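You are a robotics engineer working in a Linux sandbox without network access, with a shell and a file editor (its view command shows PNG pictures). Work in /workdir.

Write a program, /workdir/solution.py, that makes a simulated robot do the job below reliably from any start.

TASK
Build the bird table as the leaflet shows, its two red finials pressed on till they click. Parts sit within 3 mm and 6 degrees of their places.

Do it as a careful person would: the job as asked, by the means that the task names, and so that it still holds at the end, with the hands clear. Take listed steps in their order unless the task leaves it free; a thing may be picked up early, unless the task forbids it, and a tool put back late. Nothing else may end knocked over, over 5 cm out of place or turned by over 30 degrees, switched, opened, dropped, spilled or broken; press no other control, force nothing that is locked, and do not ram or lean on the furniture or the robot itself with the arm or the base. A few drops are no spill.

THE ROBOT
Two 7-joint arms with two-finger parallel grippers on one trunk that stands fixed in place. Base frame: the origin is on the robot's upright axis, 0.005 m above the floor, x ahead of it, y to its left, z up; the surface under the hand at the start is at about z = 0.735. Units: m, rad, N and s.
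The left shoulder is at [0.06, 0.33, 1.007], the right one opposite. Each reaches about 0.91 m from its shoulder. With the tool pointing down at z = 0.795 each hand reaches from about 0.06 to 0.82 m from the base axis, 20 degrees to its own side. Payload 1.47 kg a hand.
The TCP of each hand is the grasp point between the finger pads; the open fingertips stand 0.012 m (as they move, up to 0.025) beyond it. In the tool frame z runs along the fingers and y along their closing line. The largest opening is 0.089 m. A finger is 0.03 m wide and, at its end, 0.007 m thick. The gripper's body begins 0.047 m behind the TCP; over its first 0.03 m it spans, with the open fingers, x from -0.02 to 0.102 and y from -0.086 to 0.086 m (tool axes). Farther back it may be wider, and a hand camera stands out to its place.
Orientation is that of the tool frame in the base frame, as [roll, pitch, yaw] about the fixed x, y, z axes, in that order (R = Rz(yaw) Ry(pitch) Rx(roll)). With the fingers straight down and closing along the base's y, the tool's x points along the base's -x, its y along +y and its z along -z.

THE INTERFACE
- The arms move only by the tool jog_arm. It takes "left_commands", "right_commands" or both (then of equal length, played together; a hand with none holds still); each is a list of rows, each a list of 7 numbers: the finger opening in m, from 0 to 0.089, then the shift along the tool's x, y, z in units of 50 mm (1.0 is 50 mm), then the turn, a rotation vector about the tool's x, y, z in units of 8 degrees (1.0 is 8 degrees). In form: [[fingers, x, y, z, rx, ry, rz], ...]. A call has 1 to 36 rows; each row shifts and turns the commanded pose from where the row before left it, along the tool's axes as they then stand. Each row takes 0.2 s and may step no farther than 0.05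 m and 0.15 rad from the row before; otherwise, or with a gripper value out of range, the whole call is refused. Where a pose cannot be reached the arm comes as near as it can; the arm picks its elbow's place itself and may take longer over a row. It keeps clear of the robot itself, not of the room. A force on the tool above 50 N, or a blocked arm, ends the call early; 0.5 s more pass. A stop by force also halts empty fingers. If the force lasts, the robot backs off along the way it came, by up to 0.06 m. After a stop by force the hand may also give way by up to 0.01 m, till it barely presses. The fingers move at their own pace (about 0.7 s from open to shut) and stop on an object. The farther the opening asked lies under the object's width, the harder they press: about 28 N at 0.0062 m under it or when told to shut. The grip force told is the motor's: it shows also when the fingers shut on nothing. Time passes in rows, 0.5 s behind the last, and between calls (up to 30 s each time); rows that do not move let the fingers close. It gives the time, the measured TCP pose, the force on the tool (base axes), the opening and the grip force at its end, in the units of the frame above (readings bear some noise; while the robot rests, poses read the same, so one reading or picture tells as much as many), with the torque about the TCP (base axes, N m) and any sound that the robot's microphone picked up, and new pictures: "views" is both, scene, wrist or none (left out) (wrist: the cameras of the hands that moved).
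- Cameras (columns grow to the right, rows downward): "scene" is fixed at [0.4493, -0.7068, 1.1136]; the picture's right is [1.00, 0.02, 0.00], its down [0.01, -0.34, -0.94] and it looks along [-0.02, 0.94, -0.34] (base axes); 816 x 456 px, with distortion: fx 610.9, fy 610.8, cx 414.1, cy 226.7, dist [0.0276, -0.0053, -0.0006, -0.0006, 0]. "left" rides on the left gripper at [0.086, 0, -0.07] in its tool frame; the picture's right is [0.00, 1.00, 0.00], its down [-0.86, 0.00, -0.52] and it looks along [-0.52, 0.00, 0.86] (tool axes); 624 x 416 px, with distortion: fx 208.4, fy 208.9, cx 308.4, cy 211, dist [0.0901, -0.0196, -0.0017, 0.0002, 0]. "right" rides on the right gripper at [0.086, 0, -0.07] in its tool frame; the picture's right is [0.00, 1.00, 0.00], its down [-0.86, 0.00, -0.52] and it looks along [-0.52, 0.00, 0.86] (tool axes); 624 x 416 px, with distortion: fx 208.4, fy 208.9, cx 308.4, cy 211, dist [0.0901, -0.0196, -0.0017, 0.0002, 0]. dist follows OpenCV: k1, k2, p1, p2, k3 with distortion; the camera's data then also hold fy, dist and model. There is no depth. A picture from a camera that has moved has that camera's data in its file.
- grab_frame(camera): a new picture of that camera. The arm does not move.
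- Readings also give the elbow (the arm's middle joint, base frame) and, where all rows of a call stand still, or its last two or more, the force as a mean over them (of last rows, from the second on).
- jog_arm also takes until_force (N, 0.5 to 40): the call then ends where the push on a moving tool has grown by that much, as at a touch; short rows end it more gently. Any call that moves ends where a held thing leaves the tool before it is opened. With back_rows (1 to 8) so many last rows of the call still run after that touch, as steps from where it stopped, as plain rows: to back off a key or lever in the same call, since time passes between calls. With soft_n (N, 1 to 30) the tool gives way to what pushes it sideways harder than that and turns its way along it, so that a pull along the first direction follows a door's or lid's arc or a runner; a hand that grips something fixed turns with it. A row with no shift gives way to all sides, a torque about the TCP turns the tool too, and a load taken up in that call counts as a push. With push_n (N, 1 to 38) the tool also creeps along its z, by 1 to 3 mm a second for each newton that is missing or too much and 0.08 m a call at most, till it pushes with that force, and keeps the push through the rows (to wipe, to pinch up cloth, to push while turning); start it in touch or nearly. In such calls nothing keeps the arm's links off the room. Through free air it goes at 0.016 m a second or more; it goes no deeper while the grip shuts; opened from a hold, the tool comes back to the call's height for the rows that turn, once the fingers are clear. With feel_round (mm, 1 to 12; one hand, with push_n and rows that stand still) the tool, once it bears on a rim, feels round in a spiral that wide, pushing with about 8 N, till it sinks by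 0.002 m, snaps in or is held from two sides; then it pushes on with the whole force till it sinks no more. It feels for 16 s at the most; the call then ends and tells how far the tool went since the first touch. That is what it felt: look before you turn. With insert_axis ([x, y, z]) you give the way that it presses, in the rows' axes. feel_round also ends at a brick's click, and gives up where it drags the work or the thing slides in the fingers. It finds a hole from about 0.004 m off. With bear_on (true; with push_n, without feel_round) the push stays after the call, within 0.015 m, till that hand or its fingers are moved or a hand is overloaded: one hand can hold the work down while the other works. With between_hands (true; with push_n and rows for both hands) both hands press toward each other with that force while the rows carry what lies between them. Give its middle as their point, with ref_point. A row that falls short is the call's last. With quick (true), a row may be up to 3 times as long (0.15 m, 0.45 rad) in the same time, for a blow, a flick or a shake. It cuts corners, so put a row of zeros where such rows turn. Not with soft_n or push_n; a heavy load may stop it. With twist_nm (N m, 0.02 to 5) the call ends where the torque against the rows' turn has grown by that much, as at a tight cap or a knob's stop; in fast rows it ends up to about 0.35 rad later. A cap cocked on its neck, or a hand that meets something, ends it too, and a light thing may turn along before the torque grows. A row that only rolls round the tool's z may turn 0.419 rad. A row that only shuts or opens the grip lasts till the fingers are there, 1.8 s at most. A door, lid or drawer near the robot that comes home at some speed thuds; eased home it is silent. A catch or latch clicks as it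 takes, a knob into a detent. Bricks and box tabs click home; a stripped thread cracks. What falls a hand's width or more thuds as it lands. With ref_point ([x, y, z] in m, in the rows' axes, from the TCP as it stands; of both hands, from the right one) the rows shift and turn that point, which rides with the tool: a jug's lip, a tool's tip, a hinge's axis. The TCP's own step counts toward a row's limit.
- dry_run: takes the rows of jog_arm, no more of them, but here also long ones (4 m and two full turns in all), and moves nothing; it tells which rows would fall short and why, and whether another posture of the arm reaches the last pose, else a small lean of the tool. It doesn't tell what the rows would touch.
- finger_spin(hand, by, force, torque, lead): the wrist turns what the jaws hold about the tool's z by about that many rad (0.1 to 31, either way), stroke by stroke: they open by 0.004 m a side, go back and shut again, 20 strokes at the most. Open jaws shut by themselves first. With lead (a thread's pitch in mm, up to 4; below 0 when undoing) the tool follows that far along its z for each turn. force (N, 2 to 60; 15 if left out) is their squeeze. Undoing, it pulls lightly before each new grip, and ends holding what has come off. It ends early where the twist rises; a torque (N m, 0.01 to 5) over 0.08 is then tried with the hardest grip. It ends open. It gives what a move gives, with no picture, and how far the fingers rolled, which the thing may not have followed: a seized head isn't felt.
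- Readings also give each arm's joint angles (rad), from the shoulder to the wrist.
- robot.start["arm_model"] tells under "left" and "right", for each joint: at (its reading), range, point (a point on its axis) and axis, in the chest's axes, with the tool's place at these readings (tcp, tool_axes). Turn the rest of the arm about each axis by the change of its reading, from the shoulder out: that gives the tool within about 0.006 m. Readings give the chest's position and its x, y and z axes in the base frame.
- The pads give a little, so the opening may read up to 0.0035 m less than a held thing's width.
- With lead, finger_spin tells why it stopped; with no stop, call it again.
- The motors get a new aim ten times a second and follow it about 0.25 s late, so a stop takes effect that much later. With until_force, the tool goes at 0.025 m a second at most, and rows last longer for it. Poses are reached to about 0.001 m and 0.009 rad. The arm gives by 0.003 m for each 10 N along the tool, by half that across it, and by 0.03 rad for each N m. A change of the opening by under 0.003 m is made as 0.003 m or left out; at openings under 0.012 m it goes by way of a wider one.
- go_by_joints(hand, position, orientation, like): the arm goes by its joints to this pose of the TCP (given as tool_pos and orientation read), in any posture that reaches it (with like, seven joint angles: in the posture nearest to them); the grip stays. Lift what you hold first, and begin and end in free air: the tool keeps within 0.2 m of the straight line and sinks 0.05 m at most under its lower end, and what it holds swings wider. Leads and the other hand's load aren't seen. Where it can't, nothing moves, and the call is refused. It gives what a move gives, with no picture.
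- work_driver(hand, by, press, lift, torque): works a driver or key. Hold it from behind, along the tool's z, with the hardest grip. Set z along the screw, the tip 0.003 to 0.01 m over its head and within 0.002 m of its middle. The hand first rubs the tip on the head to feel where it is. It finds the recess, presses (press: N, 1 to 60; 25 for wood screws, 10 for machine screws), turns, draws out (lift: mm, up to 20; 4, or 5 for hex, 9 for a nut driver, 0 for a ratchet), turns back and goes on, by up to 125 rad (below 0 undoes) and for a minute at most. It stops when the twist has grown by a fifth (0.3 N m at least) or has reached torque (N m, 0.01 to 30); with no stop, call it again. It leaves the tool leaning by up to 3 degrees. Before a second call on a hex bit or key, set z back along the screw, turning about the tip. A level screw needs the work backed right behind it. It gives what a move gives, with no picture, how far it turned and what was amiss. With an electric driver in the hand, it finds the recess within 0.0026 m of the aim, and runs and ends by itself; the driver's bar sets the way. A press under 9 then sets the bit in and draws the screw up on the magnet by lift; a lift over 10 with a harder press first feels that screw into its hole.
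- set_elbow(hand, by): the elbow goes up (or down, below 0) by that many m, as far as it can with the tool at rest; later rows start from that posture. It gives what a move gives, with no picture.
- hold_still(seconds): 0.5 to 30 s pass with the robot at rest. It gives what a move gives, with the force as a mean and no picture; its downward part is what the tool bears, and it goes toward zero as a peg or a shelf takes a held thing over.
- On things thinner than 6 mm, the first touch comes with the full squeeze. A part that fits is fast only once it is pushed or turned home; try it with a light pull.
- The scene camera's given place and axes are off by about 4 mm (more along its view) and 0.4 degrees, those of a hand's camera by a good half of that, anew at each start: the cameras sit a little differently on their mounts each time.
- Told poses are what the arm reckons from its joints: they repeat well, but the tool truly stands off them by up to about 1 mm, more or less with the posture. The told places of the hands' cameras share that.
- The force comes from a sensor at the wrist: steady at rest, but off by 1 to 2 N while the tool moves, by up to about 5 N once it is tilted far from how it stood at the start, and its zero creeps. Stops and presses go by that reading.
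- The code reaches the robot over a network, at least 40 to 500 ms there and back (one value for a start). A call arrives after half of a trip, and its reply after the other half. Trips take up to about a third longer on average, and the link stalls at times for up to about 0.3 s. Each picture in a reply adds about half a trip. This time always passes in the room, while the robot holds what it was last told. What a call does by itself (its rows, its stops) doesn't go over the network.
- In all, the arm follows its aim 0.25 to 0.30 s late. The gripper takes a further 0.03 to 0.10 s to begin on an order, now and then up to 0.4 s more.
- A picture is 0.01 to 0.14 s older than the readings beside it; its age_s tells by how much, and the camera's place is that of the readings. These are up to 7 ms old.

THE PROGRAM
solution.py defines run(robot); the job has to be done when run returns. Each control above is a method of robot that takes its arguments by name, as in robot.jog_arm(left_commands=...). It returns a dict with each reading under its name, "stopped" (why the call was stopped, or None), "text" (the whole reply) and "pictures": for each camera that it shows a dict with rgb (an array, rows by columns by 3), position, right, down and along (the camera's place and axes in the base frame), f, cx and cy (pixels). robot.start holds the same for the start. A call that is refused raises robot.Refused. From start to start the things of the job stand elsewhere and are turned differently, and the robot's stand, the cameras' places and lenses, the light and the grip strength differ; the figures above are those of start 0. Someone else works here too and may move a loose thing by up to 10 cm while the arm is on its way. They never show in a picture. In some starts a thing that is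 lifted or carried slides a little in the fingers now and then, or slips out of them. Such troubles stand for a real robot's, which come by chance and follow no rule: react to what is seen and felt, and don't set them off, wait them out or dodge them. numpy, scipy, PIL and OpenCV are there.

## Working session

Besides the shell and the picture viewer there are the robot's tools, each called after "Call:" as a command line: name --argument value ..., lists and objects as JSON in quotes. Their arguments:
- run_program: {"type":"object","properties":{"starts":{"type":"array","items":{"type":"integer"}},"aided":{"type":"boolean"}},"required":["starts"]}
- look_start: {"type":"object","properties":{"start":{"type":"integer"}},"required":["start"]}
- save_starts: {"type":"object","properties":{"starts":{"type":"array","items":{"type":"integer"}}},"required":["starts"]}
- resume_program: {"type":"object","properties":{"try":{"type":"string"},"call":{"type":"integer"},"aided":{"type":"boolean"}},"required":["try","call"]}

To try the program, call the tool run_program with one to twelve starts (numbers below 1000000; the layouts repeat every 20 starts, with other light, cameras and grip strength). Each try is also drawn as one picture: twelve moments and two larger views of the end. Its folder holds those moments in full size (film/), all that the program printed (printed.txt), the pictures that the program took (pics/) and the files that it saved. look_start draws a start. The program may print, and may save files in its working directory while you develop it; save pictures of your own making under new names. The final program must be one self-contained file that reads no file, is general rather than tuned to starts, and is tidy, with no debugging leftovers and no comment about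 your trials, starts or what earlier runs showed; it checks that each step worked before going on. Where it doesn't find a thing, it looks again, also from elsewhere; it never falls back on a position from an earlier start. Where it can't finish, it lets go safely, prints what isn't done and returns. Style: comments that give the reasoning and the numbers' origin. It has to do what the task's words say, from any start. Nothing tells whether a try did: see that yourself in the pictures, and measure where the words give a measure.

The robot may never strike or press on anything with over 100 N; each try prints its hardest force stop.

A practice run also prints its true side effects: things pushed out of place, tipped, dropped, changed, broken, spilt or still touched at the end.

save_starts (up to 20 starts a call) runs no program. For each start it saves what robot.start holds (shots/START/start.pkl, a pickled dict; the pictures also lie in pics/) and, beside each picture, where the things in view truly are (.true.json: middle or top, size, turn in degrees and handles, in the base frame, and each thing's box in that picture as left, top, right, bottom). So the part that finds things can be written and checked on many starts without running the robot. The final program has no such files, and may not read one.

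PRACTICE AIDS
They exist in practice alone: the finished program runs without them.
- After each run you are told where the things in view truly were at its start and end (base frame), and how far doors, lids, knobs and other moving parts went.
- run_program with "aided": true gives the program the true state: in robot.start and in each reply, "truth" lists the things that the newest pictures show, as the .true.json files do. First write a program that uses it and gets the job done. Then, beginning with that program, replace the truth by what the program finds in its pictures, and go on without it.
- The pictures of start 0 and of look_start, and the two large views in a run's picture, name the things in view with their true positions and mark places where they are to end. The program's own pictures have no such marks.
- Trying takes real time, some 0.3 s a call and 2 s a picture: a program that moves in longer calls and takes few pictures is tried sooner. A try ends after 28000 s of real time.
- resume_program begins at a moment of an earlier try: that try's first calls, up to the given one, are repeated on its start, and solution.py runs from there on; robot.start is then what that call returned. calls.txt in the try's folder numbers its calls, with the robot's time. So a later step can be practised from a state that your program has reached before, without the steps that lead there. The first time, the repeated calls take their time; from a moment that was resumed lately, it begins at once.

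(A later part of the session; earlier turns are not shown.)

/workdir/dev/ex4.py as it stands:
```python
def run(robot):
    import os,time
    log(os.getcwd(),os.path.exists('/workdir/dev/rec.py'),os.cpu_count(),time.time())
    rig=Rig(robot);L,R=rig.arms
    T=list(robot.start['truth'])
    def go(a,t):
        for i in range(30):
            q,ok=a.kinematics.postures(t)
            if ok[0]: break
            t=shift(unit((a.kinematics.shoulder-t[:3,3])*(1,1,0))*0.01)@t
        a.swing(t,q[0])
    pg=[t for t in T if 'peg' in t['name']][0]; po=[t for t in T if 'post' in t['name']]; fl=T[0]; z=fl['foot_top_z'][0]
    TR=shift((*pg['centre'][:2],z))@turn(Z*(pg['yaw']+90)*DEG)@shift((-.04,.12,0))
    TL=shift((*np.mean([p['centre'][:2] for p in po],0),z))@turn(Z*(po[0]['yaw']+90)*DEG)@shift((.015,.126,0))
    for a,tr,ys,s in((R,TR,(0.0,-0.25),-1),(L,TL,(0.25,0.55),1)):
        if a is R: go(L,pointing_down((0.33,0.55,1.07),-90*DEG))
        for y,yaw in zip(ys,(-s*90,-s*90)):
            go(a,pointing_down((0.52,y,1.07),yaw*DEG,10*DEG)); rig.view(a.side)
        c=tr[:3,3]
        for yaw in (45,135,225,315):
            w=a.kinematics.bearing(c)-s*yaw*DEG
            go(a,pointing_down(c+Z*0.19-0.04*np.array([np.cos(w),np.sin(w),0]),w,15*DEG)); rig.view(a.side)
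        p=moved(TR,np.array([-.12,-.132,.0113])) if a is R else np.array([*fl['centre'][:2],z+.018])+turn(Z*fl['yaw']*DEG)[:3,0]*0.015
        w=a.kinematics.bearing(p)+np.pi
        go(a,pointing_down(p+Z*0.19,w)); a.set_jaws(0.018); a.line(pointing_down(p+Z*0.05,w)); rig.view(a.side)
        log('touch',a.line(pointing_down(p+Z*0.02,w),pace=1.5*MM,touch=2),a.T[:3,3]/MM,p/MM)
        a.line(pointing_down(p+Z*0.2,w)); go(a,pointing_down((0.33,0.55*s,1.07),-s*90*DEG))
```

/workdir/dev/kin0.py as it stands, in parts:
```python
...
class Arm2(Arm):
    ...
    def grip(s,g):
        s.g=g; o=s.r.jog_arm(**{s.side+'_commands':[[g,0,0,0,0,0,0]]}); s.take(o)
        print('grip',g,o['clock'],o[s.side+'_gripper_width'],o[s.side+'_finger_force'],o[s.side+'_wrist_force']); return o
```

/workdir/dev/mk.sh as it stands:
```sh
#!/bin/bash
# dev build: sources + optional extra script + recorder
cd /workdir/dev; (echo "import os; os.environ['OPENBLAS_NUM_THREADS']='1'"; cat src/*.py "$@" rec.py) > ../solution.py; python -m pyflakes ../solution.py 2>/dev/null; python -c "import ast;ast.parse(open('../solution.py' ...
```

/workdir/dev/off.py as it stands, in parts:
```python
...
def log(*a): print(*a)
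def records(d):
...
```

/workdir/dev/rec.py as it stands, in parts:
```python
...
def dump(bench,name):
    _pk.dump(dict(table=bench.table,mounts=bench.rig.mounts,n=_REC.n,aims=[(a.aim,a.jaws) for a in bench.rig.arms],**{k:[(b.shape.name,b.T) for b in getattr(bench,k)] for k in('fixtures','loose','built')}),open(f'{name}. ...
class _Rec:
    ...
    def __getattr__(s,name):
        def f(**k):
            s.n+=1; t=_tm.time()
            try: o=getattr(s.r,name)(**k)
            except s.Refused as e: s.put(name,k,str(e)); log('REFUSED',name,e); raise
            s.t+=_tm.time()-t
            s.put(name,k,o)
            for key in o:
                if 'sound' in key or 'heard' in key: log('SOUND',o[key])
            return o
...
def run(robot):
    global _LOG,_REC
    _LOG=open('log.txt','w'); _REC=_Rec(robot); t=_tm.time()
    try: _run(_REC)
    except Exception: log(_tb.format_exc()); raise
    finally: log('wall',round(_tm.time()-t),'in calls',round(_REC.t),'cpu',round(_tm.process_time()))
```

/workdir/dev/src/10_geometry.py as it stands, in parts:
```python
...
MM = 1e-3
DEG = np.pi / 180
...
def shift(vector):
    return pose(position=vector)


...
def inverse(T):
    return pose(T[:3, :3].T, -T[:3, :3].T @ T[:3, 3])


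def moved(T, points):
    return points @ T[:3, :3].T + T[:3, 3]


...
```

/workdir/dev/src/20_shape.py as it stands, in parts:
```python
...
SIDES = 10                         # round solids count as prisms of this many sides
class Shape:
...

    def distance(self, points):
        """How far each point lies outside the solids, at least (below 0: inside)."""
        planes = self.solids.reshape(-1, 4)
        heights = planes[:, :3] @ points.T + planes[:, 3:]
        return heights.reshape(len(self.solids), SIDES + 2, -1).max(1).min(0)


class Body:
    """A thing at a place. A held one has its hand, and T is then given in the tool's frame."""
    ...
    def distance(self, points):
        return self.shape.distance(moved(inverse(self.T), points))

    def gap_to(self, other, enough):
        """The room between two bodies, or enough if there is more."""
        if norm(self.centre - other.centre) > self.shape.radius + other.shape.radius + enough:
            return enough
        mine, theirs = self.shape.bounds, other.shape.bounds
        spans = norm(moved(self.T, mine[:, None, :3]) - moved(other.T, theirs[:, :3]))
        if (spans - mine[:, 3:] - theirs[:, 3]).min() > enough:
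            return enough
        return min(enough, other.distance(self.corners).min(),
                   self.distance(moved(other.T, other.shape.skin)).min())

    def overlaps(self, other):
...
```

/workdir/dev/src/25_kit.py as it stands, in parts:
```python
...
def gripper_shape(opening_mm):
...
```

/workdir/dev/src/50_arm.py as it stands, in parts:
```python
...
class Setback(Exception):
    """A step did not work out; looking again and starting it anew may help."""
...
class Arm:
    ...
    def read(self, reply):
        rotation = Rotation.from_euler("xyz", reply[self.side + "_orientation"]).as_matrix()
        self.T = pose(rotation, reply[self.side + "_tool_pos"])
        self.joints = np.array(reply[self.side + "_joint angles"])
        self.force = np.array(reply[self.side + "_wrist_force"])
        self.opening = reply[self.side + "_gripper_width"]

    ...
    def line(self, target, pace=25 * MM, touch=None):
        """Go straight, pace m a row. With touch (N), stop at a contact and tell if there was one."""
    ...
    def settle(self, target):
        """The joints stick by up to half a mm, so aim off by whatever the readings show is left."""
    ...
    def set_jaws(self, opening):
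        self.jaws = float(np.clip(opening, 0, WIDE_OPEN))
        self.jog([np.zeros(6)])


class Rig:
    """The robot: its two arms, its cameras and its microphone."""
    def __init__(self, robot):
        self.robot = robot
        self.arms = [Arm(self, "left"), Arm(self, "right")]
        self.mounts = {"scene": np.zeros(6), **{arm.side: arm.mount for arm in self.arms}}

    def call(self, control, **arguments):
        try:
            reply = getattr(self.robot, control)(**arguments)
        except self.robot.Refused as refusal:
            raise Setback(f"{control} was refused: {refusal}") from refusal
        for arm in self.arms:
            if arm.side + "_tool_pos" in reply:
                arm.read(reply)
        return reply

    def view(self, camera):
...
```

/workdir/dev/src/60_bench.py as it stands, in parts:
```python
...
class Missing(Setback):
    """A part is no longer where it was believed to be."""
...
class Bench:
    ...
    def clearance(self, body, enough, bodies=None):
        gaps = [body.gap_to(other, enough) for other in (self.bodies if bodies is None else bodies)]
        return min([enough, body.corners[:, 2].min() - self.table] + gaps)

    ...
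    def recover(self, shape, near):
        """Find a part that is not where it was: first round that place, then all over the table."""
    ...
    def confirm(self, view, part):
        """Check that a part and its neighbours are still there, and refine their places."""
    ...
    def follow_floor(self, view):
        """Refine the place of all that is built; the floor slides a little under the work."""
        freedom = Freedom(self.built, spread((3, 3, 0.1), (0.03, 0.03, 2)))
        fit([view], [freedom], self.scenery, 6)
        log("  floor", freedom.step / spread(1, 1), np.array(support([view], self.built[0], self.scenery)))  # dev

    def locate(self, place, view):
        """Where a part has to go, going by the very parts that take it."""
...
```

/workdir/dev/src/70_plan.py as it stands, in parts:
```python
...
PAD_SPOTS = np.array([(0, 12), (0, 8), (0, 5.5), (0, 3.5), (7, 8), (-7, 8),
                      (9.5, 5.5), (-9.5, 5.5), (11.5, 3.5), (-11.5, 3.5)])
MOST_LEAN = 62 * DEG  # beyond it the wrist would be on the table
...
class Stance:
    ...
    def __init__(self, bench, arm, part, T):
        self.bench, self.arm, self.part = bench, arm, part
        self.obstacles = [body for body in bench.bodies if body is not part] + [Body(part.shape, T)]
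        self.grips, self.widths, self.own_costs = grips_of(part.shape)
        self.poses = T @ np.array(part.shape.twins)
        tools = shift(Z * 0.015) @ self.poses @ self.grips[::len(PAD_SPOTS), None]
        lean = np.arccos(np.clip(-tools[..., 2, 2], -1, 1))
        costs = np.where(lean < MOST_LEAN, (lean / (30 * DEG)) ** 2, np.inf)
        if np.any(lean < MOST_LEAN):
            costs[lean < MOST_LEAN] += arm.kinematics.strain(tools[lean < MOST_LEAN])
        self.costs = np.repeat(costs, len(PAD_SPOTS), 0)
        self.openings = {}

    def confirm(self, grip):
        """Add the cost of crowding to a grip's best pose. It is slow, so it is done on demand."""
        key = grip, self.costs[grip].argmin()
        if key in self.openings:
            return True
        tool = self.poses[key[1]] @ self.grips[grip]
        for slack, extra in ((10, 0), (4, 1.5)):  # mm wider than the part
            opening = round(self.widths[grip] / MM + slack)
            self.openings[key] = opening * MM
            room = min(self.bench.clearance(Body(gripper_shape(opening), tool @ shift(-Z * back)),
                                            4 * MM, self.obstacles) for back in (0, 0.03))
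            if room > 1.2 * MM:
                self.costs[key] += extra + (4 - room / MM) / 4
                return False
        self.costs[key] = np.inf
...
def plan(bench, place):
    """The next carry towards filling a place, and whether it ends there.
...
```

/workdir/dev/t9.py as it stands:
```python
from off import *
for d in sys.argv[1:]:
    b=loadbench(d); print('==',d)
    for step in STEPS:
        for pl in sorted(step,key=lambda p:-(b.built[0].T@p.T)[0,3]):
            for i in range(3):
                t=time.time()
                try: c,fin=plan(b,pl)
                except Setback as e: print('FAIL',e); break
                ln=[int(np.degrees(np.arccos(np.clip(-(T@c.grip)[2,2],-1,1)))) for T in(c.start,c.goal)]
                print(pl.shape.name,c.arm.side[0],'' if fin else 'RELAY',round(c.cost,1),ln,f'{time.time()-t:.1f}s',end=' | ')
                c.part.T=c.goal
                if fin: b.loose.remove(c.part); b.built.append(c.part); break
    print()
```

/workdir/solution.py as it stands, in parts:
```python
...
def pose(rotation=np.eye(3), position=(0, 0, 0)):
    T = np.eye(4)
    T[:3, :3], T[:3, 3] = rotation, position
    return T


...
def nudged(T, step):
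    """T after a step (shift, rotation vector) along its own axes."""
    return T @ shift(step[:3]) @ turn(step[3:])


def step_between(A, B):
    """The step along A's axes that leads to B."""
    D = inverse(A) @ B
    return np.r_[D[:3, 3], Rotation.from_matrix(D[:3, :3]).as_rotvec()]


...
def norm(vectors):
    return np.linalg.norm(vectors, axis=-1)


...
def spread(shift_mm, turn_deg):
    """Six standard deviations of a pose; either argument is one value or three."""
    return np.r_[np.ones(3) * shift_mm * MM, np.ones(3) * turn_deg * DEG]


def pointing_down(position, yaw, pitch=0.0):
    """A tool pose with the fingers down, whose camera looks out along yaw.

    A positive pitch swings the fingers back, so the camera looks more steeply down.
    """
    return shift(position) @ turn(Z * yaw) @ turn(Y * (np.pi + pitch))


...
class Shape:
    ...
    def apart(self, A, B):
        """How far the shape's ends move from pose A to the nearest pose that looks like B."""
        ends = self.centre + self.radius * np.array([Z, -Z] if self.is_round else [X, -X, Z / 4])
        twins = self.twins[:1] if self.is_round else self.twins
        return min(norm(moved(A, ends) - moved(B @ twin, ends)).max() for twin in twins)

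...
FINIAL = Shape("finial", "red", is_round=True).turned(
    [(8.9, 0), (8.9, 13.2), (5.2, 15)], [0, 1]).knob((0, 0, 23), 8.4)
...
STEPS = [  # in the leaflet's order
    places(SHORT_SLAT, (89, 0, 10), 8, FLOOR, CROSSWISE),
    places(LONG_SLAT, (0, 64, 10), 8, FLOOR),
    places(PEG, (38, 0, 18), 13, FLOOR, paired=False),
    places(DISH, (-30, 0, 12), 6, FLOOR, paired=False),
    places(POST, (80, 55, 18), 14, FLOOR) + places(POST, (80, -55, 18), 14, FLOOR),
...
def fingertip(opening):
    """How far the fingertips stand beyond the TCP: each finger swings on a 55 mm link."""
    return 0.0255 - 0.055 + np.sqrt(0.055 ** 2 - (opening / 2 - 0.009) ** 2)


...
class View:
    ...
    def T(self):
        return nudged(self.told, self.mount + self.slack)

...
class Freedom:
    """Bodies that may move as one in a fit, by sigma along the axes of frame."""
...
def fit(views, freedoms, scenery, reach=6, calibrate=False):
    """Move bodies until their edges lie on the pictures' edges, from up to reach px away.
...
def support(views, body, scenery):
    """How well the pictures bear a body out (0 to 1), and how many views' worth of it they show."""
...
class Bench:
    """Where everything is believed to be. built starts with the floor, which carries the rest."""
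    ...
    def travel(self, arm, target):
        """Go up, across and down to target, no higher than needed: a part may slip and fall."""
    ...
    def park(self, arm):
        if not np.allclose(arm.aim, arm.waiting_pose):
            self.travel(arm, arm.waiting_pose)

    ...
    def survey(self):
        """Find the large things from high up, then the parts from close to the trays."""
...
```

```bash
cat /tmp/o1 /tmp/o2; ps aux | grep t9 | head; pkill -INT -f t9.py; sleep 2; cat /tmp/o1 /tmp/o2; cat /tmp/bash_jobs.1000/54fbca8cb915/stderr | tail -30
```

```text
agent     2627  0.0  0.0   4320  2628 ?        S    07:57   0:00 grep t9
== 008_start37
short slat l  1.6 [15, 15] 0.5s | short slat r  0.5 [0, 0] 0.2s | long slat l  0.5 [0, 0] 0.5s | long slat r  0.5 [0, 0] 0.2s | apple peg r  0.9 [0, 0] 1.3s | seed dish r  1.0 [12, 14] 0.5s | post l  0.9 [0, 0] 0.8s | post l  0.9 [14, 14] 0.6s | post l  0.4 [0, 0] 0.4s | post l  0.4 [0, 0] 0.2s | wall plate r  2.4 [14, 14] 1.5s | wall plate r  0.9 [0, 0] 0.3s | gable l  1.6 [15, 15] 0.3s | gable r  0.4 [0, 0] 0.1s | ridge beam r  1.6 [14, 14] 0.1s | roof panel l  2.4 [0, 28] 0.4s | roof panel l  2.6 [15, 12] 0.1s | FAIL no hand can get at a ridge cap
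finial r  4.1 [14, 14] 6.2s | finial r RELAY 11.1 [8, 22] 208.5s | finial l  7.6 [49, 44] 248.8s | 
== 008_start39
short slat l  0.5 [0, 0] 0.3s | short slat l  1.1 [1, 0] 0.3s | long slat l  0.5 [0, 0] 0.3s | long slat l  0.5 [0, 0] 0.3s | apple peg r  3.4 [29, 30] 2.0s | seed dish l  1.8 [16, 14] 0.3s | post l  0.9 [14, 14] 0.9s | post l  0.4 [0, 0] 0.5s | post l  0.4 [0, 0] 0.3s | post l  0.5 [0, 0] 0.1s | wall plate l  1.4 [1, 0] 0.7s | wall plate l  2.0 [15, 14] 0.6s | gable l  0.4 [0, 0] 0.2s | gable l  0.4 [0, 0] 0.1s | ridge beam l  3.1 [15, 15] 0.1s | roof panel l  3.4 [30, 2] 0.2s | roof panel l  2.4 [0, 28] 0.1s | ridge cap l  0.9 [10, 0] 0.1s |                        ~~~~~~~~^^^^^^^^^^^^^^^^^^^^^^^^^^^^^^^^^^^^^^^^^^^^^^^^^^^^^^^^^^
  File "/workdir/dev/src/70_plan.py", line 76, in cheapest
    return min(filter(None, carries), key=lambda carry: carry.cost, default=None)
  File "/workdir/dev/src/70_plan.py", line 125, in <genexpr>
    second = first and cheapest(best_carry(stops[arm], goals[part, arm]) for arm in arms)
                                ~~~~~~~~~~^^^^^^^^^^^^^^^^^^^^^^^^^^^^^^
  File "/workdir/dev/src/70_plan.py", line 68, in best_carry
    if start.confirm(grip) and goal.confirm(grip):
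       ~~~~~~~~~~~~~^^^^^^
  File "/workdir/dev/src/70_plan.py", line 52, in confirm
    room = min(self.bench.clearance(Body(gripper_shape(opening), tool @ shift(-Z * back)),
                                    4 * MM, self.obstacles) for back in (0, 0.03))
  File "/workdir/dev/src/70_plan.py", line 52, in <genexpr>
    room = min(self.bench.clearance(Body(gripper_shape(opening), tool @ shift(-Z * back)),
               ~~~~~~~~~~~~~~~~~~~~^^^^^^^^^^^^^^^^^^^^^^^^^^^^^^^^^^^^^^^^^^^^^^^^^^^^^^^
                                    4 * MM, self.obstacles) for back in (0, 0.03))
                                    ^^^^^^^^^^^^^^^^^^^^^^^
  File "/workdir/dev/src/60_bench.py", line 39, in clearance
    gaps = [body.gap_to(other, enough) for other in (self.bodies if bodies is None else bodies)]
            ~~~~~~~~~~~^^^^^^^^^^^^^^^
  File "/workdir/dev/src/20_shape.py", line 267, in gap_to
    self.distance(moved(other.T, other.shape.skin)).min())
    ~~~~~~~~~~~~~^^^^^^^^^^^^^^^^^^^^^^^^^^^^^^^^^^
  File "/workdir/dev/src/20_shape.py", line 256, in distance
    return self.shape.distance(moved(inverse(self.T), points))
           ~~~~~~~~~~~~~~~~~~~^^^^^^^^^^^^^^^^^^^^^^^^^^^^^^^^
  File "/workdir/dev/src/20_shape.py", line 238, in distance
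    return heights.reshape(len(self.solids), SIDES + 2, -1).max(1).min(0)
           ~~~~~~~~~~~~~~~^^^^^^^^^^^^^^^^^^^^^^^^^^^^^^^^^
KeyboardInterrupt
```

```bash
pkill -f t9.py; cd /workdir/dev; python - <<'EOF'
p='src/20_shape.py'; s=open(p).read()
s=s.replace('''    def distance(self, points):
        """How far each point lies outside the solids, at least (below 0: inside)."""
        planes = self.solids.reshape(-1, 4)
        heights = planes[:, :3] @ points.T + planes[:, 3:]
        return heights.reshape(len(self.solids), SIDES + 2, -1).max(1).min(0)

''','')
s=s.replace('''    def distance(self, points):
        return self.shape.distance(moved(inverse(self.T), points))
''','''    def distance(self, points, solids=slice(None)):
        """How far each point lies outside the solids, at least (below 0: inside)."""
        planes = self.shape.solids[solids].reshape(-1, 4) @ inverse(self.T)
        heights = planes[:, :3] @ points.T + planes[:, 3:]
        return heights.reshape(-1, SIDES + 2, len(points)).max(1).min(0)
''')
s=s.replace('''        if (spans - mine[:, 3:] - theirs[:, 3]).min() > enough:
            return enough
        return min(enough, other.distance(self.corners).min(),
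                   self.distance(moved(other.T, other.shape.skin)).min())
''','''        close = spans < mine[:, 3:] + theirs[:, 3] + enough
        if not close.any():
            return enough
        return min(enough, other.distance(self.corners, close.any(0)).min(),
                   self.distance(moved(other.T, other.shape.skin), close.any(1)).min())
''')
open(p,'w').write(s)
p='src/70_plan.py'; s=open(p).read()
s=s.replace('''        tools = shift(Z * 0.015) @ self.poses @ self.grips[::len(PAD_SPOTS), None]
        lean = np.arccos(np.clip(-tools[..., 2, 2], -1, 1))
        costs = np.where(lean < MOST_LEAN, (lean / (30 * DEG)) ** 2, np.inf)
        if np.any(lean < MOST_LEAN):
            costs[lean < MOST_LEAN] += arm.kinematics.strain(tools[lean < MOST_LEAN])
        self.costs = np.repeat(costs, len(PAD_SPOTS), 0)
        self.openings = {}
''','''        self.openings = {}
        tools = self.poses @ self.grips[:, None]
        lean = np.arccos(np.clip(-tools[..., 2, 2], -1, 1))
        usable = lean < MOST_LEAN
        for width in set(self.widths):  # no bit of the hand may be as low as the part's underside
            corners, these = gripper_shape(round(width / MM)).corners, self.widths == width
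            lowest = (tools[these, :, 2, :3] @ corners.T).min(-1) + tools[these, :, 2, 3]
            usable[these] &= lowest > self.obstacles[-1].corners[:, 2].min() + 1.2 * MM
        # The pad spots lie so close together that the first one tells the reach for all.
        asked = usable.reshape(-1, len(PAD_SPOTS), len(self.poses)).any(1)
        strain = np.full(asked.shape, np.inf)
        if asked.any():
            strain[asked] = arm.kinematics.strain(shift(Z * 0.015) @ tools[::len(PAD_SPOTS)][asked])
        self.costs = np.where(usable, (lean / (30 * DEG)) ** 2, np.inf)
        self.costs += np.repeat(strain, len(PAD_SPOTS), 0)
''')
s=s.replace('''            room = min(self.bench.clearance(Body(gripper_shape(opening), tool @ shift(-Z * back)),
                                            4 * MM, self.obstacles) for back in (0, 0.03))
            if room > 1.2 * MM:
''','''            rooms = (self.bench.clearance(Body(gripper_shape(opening), tool @ shift(-Z * back)),
                                          4 * MM, self.obstacles) for back in (0, 0.02, 0.04))
            room = next(rooms)
            if room > 1.2 * MM and min(rooms) > 1.2 * MM:
''')
open(p,'w').write(s)
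EOF
export OPENBLAS_NUM_THREADS=1; timeout 200 python -u t9.py 008_start33 008_start35 >/tmp/o1 & timeout 200 python -u t9.py 008_start37 008_start39 >/tmp/o2; wait; cat /tmp/o1 /tmp/o2
```

```text
== 008_start33
short slat l  1.8 [0, 0] 0.6s | short slat l  0.5 [0, 0] 0.1s | long slat l  0.5 [0, 0] 0.2s | long slat l  0.5 [0, 0] 0.1s | apple peg l  1.1 [0, 0] 1.2s | seed dish l  0.4 [1, 0] 0.3s | post l  0.4 [0, 0] 0.7s | post l  0.4 [0, 0] 0.9s | post l  0.4 [0, 0] 0.4s | post l  0.8 [0, 0] 0.2s | wall plate l  0.9 [0, 0] 0.3s | wall plate l  0.9 [1, 0] 0.1s | gable l  0.4 [0, 0] 0.1s | gable l  0.4 [0, 0] 0.1s | ridge beam l  0.4 [1, 0] 0.1s | roof panel l  2.4 [0, 28] 0.3s | roof panel l  2.4 [0, 27] 0.1s | ridge cap l  2.7 [0, 0] 0.2s | finial r  10.3 [48, 45] 9.5s | finial r  11.3 [49, 45] 10.1s | 
== 008_start35
short slat l  0.5 [1, 0] 0.2s | short slat l  0.5 [2, 0] 0.1s | long slat l  0.5 [0, 0] 0.4s | long slat l  0.5 [0, 0] 0.1s | apple peg l  0.9 [0, 0] 1.2s | seed dish l  0.4 [0, 0] 0.2s | post l  0.4 [0, 0] 0.5s | post l  0.4 [0, 0] 0.4s | post l  0.4 [0, 0] 0.3s | post l  0.8 [0, 0] 0.1s | wall plate l  0.9 [2, 0] 0.2s | wall plate l  1.3 [4, 0] 0.1s | gable l  0.4 [0, 0] 0.1s | gable l  0.4 [0, 0] 0.1s | ridge beam l  0.5 [2, 0] 0.1s | roof panel l  2.4 [0, 27] 0.3s | roof panel l  2.4 [0, 28] 0.1s | ridge cap l  0.9 [1, 0] 0.1s | finial l  9.8 [48, 44] 8.6s | finial r  11.2 [48, 44] 7.5s | 
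== 008_start37
short slat l  1.6 [15, 15] 0.3s | short slat r  0.5 [0, 0] 0.1s | long slat l  0.5 [0, 0] 0.2s | long slat l  0.5 [0, 0] 0.1s | apple peg r  0.9 [0, 0] 0.6s | seed dish r  1.0 [12, 14] 0.3s | post l  0.9 [0, 0] 0.8s | post l  0.9 [14, 14] 0.6s | post l  0.4 [0, 0] 0.5s | post l  0.4 [0, 0] 0.3s | wall plate r  2.4 [14, 14] 0.6s | wall plate r  0.9 [0, 0] 0.4s | gable l  1.6 [15, 15] 0.4s | gable r  0.4 [0, 0] 0.1s | ridge beam r  1.6 [14, 14] 0.1s | roof panel l  2.4 [0, 28] 0.2s | roof panel l  2.6 [15, 12] 0.1s | FAIL no hand can get at a ridge cap
finial r  4.1 [14, 14] 0.9s | FAIL no way was found to bring a finial to its place

== 008_start39
short slat l  0.5 [0, 0] 0.3s | short slat l  1.1 [1, 0] 0.2s | long slat l  0.5 [0, 0] 0.2s | long slat l  0.5 [0, 0] 0.1s | apple peg r  3.4 [29, 30] 1.0s | seed dish l  1.8 [16, 14] 0.3s | post l  0.9 [14, 14] 1.0s | post l  0.4 [0, 0] 1.0s | post l  0.4 [0, 0] 0.3s | post l  0.5 [0, 0] 0.2s | wall plate l  1.4 [1, 0] 0.2s | wall plate l  2.0 [15, 14] 0.1s | gable l  0.4 [0, 0] 0.2s | gable l  0.4 [0, 0] 0.1s | ridge beam l  3.1 [15, 15] 0.1s | roof panel l  3.4 [30, 2] 0.2s | roof panel l  2.4 [0, 28] 0.1s | ridge cap l  1.2 [10, 0] 0.1s | FAIL no way was found to bring a finial to its place
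FAIL no way was found to bring a finial to its place
```

View /workdir/runs/008_start37/film.png

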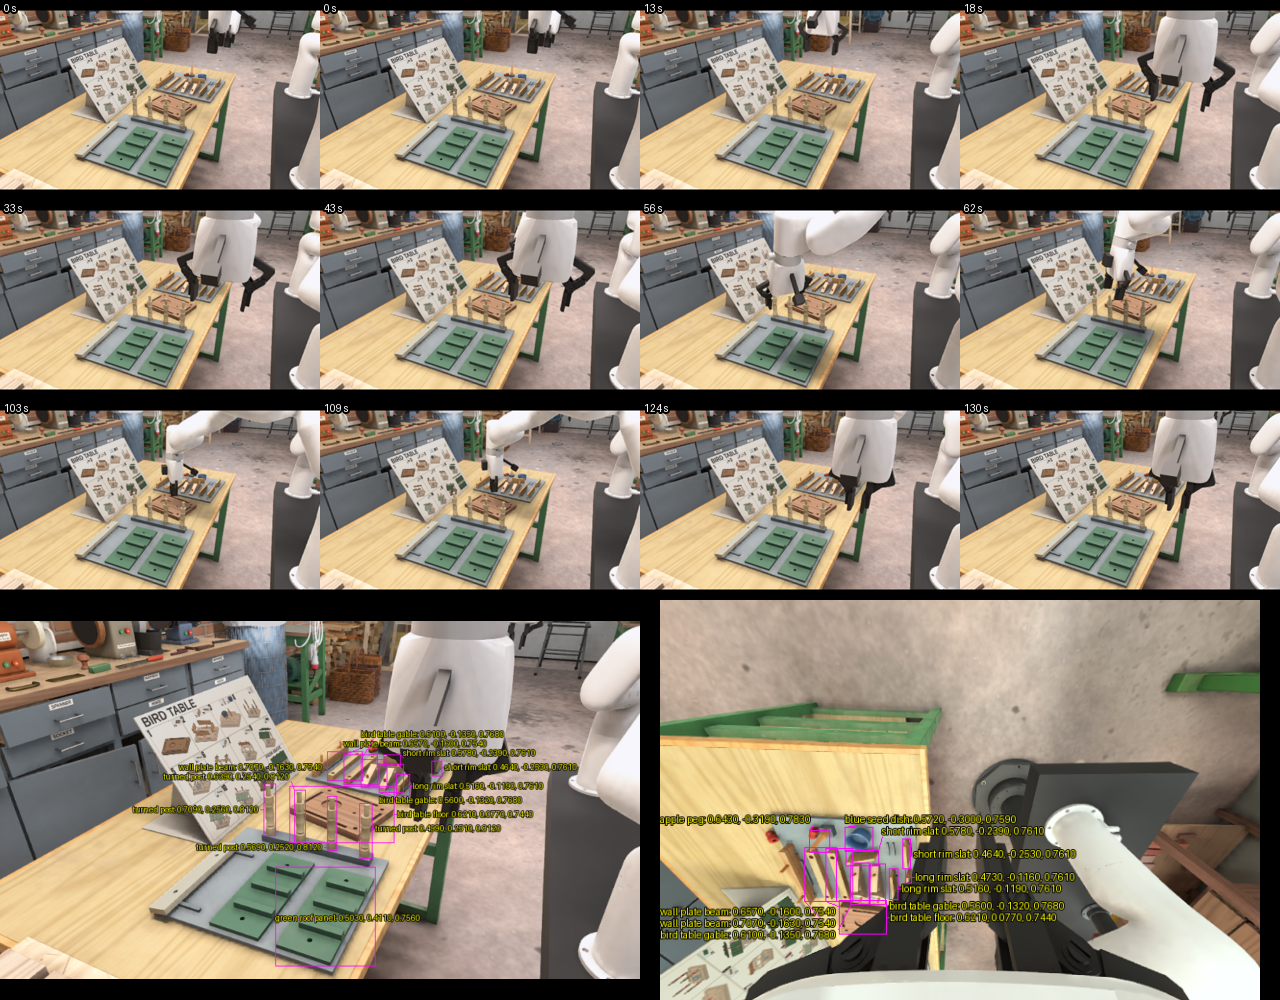

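```bash
cd /workdir/dev; cat > src/80_build.py <<'EOF'
# ----------------------------------------------------------------------------
# Building
# ----------------------------------------------------------------------------

HOVER = 0.055     # the fingers wait so far back, which clears even a post's tenon
GENTLE = 3.0      # N; above the sensor's error in motion, and too little to turn a part in the grip
SEATED = 1.8 * MM
# Sideways tries, in mm along the part's x and y, for when it lands on a rim.
RETRIES = [(0, 0), (0, 0), (0, 0.4), (0, -0.4), (0.6, 0), (-0.6, 0), (0.5, 0.8), (-0.5, -0.8)]


class Builder:
    def __init__(self, robot):
        self.rig = Rig(robot)
        self.bench = Bench(self.rig)

    # -- taking and letting go --------------------------------------------------

    def take(self, carry):
        arm, part, bench = carry.arm, carry.part, self.bench
        part.T = carry.start
        arm.set_jaws(carry.opening)
        bench.travel(arm, part.T @ carry.grip @ shift(-Z * HOVER))
        bench.confirm(self.rig.view(arm.side), part)
        hover = arm.aim
        try:
            arm.line(part.T @ carry.grip @ shift(-Z * 0.045))
            if arm.line(part.T @ carry.grip, pace=4 * MM, touch=GENTLE):
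                log("  touched on the way down", step_between(arm.T, part.T @ carry.grip) / spread(1, 1), arm.force)  # dev
                if norm(step_between(arm.T, part.T @ carry.grip)[:3]) > 2 * MM:
                    raise Setback(f"the fingers met something by the {part.shape.name}")
            bench.confirm(self.rig.view(arm.side), part)
            log("  off", step_between(arm.T, part.T @ carry.grip) / spread(1, 1))  # dev
            arm.set_jaws(carry.width - 8 * MM)
            log("  gripped", (arm.opening - carry.width) / MM, arm.force)  # dev
            if not self.grips(carry):
                raise Setback(f"the fingers missed the {part.shape.name}")
        except Setback:
            arm.set_jaws(carry.opening)
            arm.line(hover)
            raise
        # Closing has centred the part between the pads and squared it up with them.
        left_over = step_between(arm.T, part.T @ carry.grip) * (1, 0, 1, 0, 1, 0)
        bench.loose.remove(part)
        arm.held = Body(part.shape, nudged(pose(), left_over) @ inverse(carry.grip), arm)
        arm.line(shift(Z * 0.03) @ arm.aim, pace=10 * MM)
        self.look_at_load(carry)

    @staticmethod
    def grips(carry):
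        return -3.5 * MM < carry.arm.opening - carry.width < 2 * MM

    def look_at_load(self, carry):
        """Take a picture and find how the part sits in the fingers, as it may have slid."""
        arm, held = carry.arm, carry.arm.held
        view = self.rig.view(arm.side)
        pads = shift(Z * (fingertip(carry.width) - 8 * MM))
        swivel = 0.3 + 0.02 / held.shape.radius
        steady = Freedom([held], spread((0.4, 0.3, 0.4), swivel), pads)
        fit([view], [steady], [], 4)
        agreement = support([view], held, [])[0]
        log("  in hand", round(agreement, 2), steady.step / spread(1, 1), round(arm.opening / MM, 1))  # dev
        if not self.grips(carry):
            arm.held = None
            raise Missing(Body(held.shape, arm.T @ held.T))
        return view

    def let_go(self, carry):
        """Open, draw back, and return the part where it was left."""
        arm = carry.arm
        part = Body(arm.held.shape, arm.T @ arm.held.T)
        arm.held = None
        self.bench.loose.append(part)
        arm.set_jaws(carry.opening)
        arm.line(arm.aim @ shift(-Z * HOVER), pace=12 * MM)
        return part

    # -- setting down -----------------------------------------------------------

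    def put_aside(self, carry, goal):
        arm = carry.arm
        self.bench.travel(arm, shift(Z * 0.025) @ goal @ inverse(arm.held.T))
        self.look_at_load(carry)
        arm.line(shift(Z * 5 * MM) @ goal @ inverse(arm.held.T), pace=5 * MM, touch=GENTLE)
        arm.line(shift(-Z * 8 * MM) @ arm.aim, pace=1.5 * MM, touch=2)
        self.let_go(carry)

    def set_in(self, carry, place, twin):
        """Bring the held part over its place and lower it till it is seated."""
        arm, bench = carry.arm, self.bench

        def tool_for(above, aside=(0, 0)):
            offset = np.r_[np.multiply(aside, MM), place.depth + above]
            return goal @ shift(offset) @ twin @ inverse(arm.held.T)

        def standing_proud():
            return (inverse(goal) @ arm.T @ arm.held.T @ inverse(twin))[2, 3]

        goal = bench.built[0].T @ place.T
        bench.travel(arm, tool_for(0.025))
        goal = bench.locate(place, self.look_at_load(carry))
        for aside in RETRIES:
            arm.line(tool_for(6 * MM), pace=10 * MM)
            goal = bench.locate(place, self.look_at_load(carry))
            arm.line(tool_for(2 * MM, aside))
            arm.settle(tool_for(2 * MM, aside))
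            for force in (GENTLE, 2 * GENTLE):
                way = goal[:3, 2] * (standing_proud() + 4 * MM)
                touched = arm.line(shift(-way) @ arm.aim, pace=1.5 * MM, touch=force)
                log("  push", aside, force, touched, step_between(goal, arm.T @ arm.held.T @ inverse(twin)) / spread(1, 1), arm.force)  # dev
                if standing_proud() < SEATED + (5 * MM if place.shape is FINIAL else 0):
                    return
                if standing_proud() > place.depth - 1 * MM:
                    break
        arm.line(tool_for(0.025), pace=10 * MM)
        raise Setback(f"the {place.shape.name} does not go in")

    def sits_right(self, arm, place, part):
        view = self.rig.view(arm.side)
        self.bench.follow_floor(view)
        fit([view], [Freedom([part], spread(1.5, 2))], self.bench.bodies, 5)
        goal = self.bench.built[0].T @ place.T
        agreement = support([view], part, self.bench.bodies)[0]
        log("  sits", round(agreement, 2), round(place.shape.apart(part.T, goal) / MM, 1), (moved(inverse(goal), part.centre) - part.shape.centre) / MM)  # dev
        return agreement > 0.35 and place.shape.apart(part.T, goal) < 3 * MM

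    def press_home(self, finial):
        """Press on a finial's ball with the shut fingertips till it clicks."""
        bench = self.bench
        centre, radius = FINIAL.knobs[0]
        options = [(pitch, pointing_down(moved(finial.T, centre), yaw * DEG, pitch * DEG)
                    @ shift(-Z * (radius + fingertip(0))))
                   for pitch in range(-30, 31, 10) for yaw in range(0, 360, 20)]
        pitches, tools = map(np.array, zip(*options))
        free = [bench.clearance(Body(gripper_shape(0), shift(Z * 0.02) @ T), 0.015) == 0.015 for T in tools]
        costs = np.array([np.where(free, (pitches / 12) ** 2, np.inf)
                          + arm.kinematics.strain(shift(Z * 0.015) @ tools) for arm in self.rig.arms])
        hand, best = np.unravel_index(costs.argmin(), costs.shape)
        arm = self.rig.arms[hand]
        arm.set_jaws(0)
        bench.travel(arm, shift(Z * 0.025) @ tools[best])
        arm.line(shift(Z * 4 * MM) @ tools[best])
        self.rig.heard = ""
        for force in (5, 10, 15, 20, 30, 38):
            arm.line(shift(-Z * 0.022) @ tools[best], pace=1.5 * MM, touch=force)
            log("  press", pitches[best], force, (arm.T[2, 3] - tools[best][2, 3]) / MM, arm.force, self.rig.heard)  # dev
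            if "click" in self.rig.heard:
                break
        arm.line(shift(Z * 0.04) @ tools[best])
        arm.set_jaws(0.03)
        return arm

    # -- the job ------------------------------------------------------------------

    def fill(self, place):
        bench = self.bench
        while True:
            carry, final = plan(bench, place)
            log("PLAN", place.shape.name, carry.arm.side, final, round(carry.cost, 1), [int(np.degrees(np.arccos(np.clip(-(T @ carry.grip)[2, 2], -1, 1)))) for T in (carry.start, carry.goal)], carry.grip[:3, 3] / MM)  # dev
            self.take(carry)
            if final:
                break
            self.put_aside(carry, carry.goal)
        try:
            self.set_in(carry, place, inverse(bench.built[0].T @ place.T) @ carry.goal)
        except Setback:
            if carry.arm.held:
                self.put_aside(carry, carry.start)
            raise
        part = self.let_go(carry)
        arm = self.press_home(part) if place.shape is FINIAL else carry.arm
        if not self.sits_right(arm, place, part):
            log("NOT SITTING")  # dev
        bench.loose.remove(part)
        bench.built.append(Body(place.shape, bench.built[0].T @ place.T))

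    def build(self):
        bench = self.bench
        bench.survey()
        dump(bench, "bench")  # dev
        for step in STEPS:
            for place in sorted(step, key=lambda place: -(bench.built[0].T @ place.T)[0, 3]):
                for _ in range(2):
                    try:
                        self.fill(place)
                        break
                    except Missing as missing:
                        log("SETBACK", missing)  # dev
                        bench.recover(missing.shape, missing.near)
                    except Setback as setback:
                        log("SETBACK", setback)  # dev
                dump(bench, f"bench{len(bench.built) - 1}")  # dev
        for arm in self.rig.arms:
            bench.park(arm)


def run(robot):
    Builder(robot).build()
EOF
python - <<'EOF'
p='/workdir/dev/src/50_arm.py'; s=open(p).read()
s=s.replace('''                arm.read(reply)
        return reply''','''                arm.read(reply)
        self.heard += str(reply.get("sound") or "")
        return reply''').replace('''arm.mount for arm in self.arms}}
''','''arm.mount for arm in self.arms}}
        self.heard = ""
''')
open(p,'w').write(s)
p='/workdir/dev/rec.py'; s=open(p).read()
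s=s.replace("if 'sound' in key or 'heard' in key: log('SOUND',o[key])","if key not in s.start and key not in('stopped','text'): log('KEY',key,o[key])\n            if o.get('stopped') and 'until_force' not in k: log('STOPPED',o['stopped'])\n            if 'click' in o['text'] or 'thud' in o['text']: log('TEXT',[l for l in o['text'].split('\\n') if 'click' in l or 'thud' in l])")
s=s.replace("except Exception: log(_tb.format_exc()); raise","except Exception as e: log(_tb.format_exc()); print('EXC',repr(e))")
open(p,'w').write(s)
EOF
python -c "
from off import *
R=records('008_start33'); print([(n,list(o)) for n,k,o in R[1:2]])"; ./mk.sh
```

```text
[('grab_frame', ['stopped', 'text', 'taken', 'pictures'])]
```

Call:
run_program --starts '[41,38]'

```text
start 41: the program ran to its end; ended at 945 s after 614 calls; force stops 0; side effects: none; picture: runs/009_start41/film.png
truly, at the start (base frame, m): bird table floor middle [0.489, 0.17, 0.757], turned 120.0 degrees; long rim slat middle [0.398, -0.089, 0.774], turned -77.0 degrees; short rim slat middle [0.43, -0.222, 0.774], turned -77.0 degrees; long rim slat middle [0.44, -0.079, 0.774], turned -77.0 degrees; short rim slat middle [0.472, -0.212, 0.774], turned -77.0 degrees; blue seed dish middle [0.547, -0.235, 0.772], turned -77.0 degrees; apple peg middle [0.621, -0.233, 0.796], turned -77.0 degrees; turned post middle [0.351, 0.3, 0.825], turned -75.0 degrees; turned post middle [0.419, 0.318, 0.825], turned -75.0 degrees; turned post middle [0.486, 0.336, 0.825], turned -75.0 degrees; turned post middle [0.554, 0.355, 0.825], turned -75.0 degrees; wall plate beam middle [0.588, -0.077, 0.767], turned -77.0 degrees; bird table gable middle [0.486, -0.078, 0.781], turned 13.0 degrees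; green roof panel middle [0.289, 0.527, 0.769], turned -83.0 degrees; wall plate beam middle [0.646, -0.078, 0.767], turned 98.0 degrees; bird table gable middle [0.535, -0.067, 0.781], turned 13.0 degrees
truly, at the end (base frame, m): bird table floor middle [0.49, 0.17, 0.757], turned 120.0 degrees; long rim slat middle [0.435, 0.138, 0.773], turned -60.0 degrees; short rim slat middle [0.534, 0.092, 0.773], turned -150.0 degrees; long rim slat middle [0.546, 0.201, 0.773], turned 120.0 degrees; short rim slat middle [0.446, 0.247, 0.773], turned 30.0 degrees; blue seed dish middle [0.547, -0.235, 0.772], turned -77.0 degrees; apple peg middle [0.471, 0.202, 0.789], turned -3.0 degrees; turned post middle [0.403, 0.212, 0.817], turned -60.0 degrees; turned post middle [0.578, 0.127, 0.817], turned 179.0 degrees; turned post middle [0.499, 0.266, 0.817], turned -1.0 degrees; turned post middle [0.482, 0.073, 0.817], turned -106.0 degrees; wall plate beam middle [0.538, 0.197, 0.864], turned 120.0 degrees; bird table gable middle [0.451, 0.239, 0.894], turned 120.0 degrees; green roof panel middle [0.443, 0.142, 0.901], turned -60.0 degrees; wall plate beam middle [0.443, 0.142, 0.864], turned 120.0 degrees; bird table gable middle [0.53, 0.1, 0.894], turned -60.0 degrees

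start 38: the program ran to its end; ended at 1078 s after 614 calls; force stops 0; side effects: none; picture: runs/009_start38/film.png
truly, at the start (base frame, m): bird table floor middle [0.516, 0.15, 0.753], turned 147.0 degrees; long rim slat middle [0.321, -0.099, 0.77], turned -89.0 degrees; short rim slat middle [0.324, -0.236, 0.77], turned -89.0 degrees; long rim slat middle [0.364, -0.098, 0.77], turned -89.0 degrees; short rim slat middle [0.367, -0.235, 0.77], turned -89.0 degrees; blue seed dish middle [0.436, -0.274, 0.769], turned -89.0 degrees; apple peg middle [0.509, -0.287, 0.792], turned -89.0 degrees; turned post middle [0.384, 0.357, 0.821], turned -95.0 degrees; turned post middle [0.454, 0.351, 0.821], turned -95.0 degrees; turned post middle [0.523, 0.345, 0.821], turned -95.0 degrees; turned post middle [0.593, 0.339, 0.821], turned -95.0 degrees; wall plate beam middle [0.509, -0.127, 0.763], turned -89.0 degrees; bird table gable middle [0.41, -0.107, 0.777], turned 1.0 degrees; green roof panel middle [0.406, 0.516, 0.765], turned -95.0 degrees; wall plate beam middle [0.559, -0.126, 0.763], turned -89.0 degrees; bird table gable middle [0.463, -0.071, 0.777], turned -179.0 degrees
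truly, at the end (base frame, m): bird table floor middle [0.517, 0.148, 0.753], turned 148.0 degrees; long rim slat middle [0.483, 0.095, 0.769], turned -32.0 degrees; short rim slat middle [0.442, 0.196, 0.769], turned 57.0 degrees; long rim slat middle [0.551, 0.203, 0.769], turned -32.0 degrees; short rim slat middle [0.592, 0.101, 0.769], turned -122.0 degrees; blue seed dish middle [0.542, 0.133, 0.77], turned 15.0 degrees; apple peg middle [0.485, 0.169, 0.785], turned 15.0 degrees; turned post middle [0.42, 0.145, 0.813], turned 128.0 degrees; turned post middle [0.555, 0.059, 0.813], turned -128.0 degrees; turned post middle [0.614, 0.152, 0.813], turned -112.0 degrees; turned post middle [0.479, 0.238, 0.813], turned 7.0 degrees; bird table gable middle [0.584, 0.105, 0.89], turned -33.0 degrees; green roof panel middle [0.488, 0.102, 0.898], turned -33.0 degrees; wall plate beam middle [0.488, 0.102, 0.86], turned -32.0 degrees; bird table gable middle [0.45, 0.191, 0.89], turned -32.0 degrees; green roof panel middle [0.547, 0.194, 0.898], turned 147.0 degrees
```

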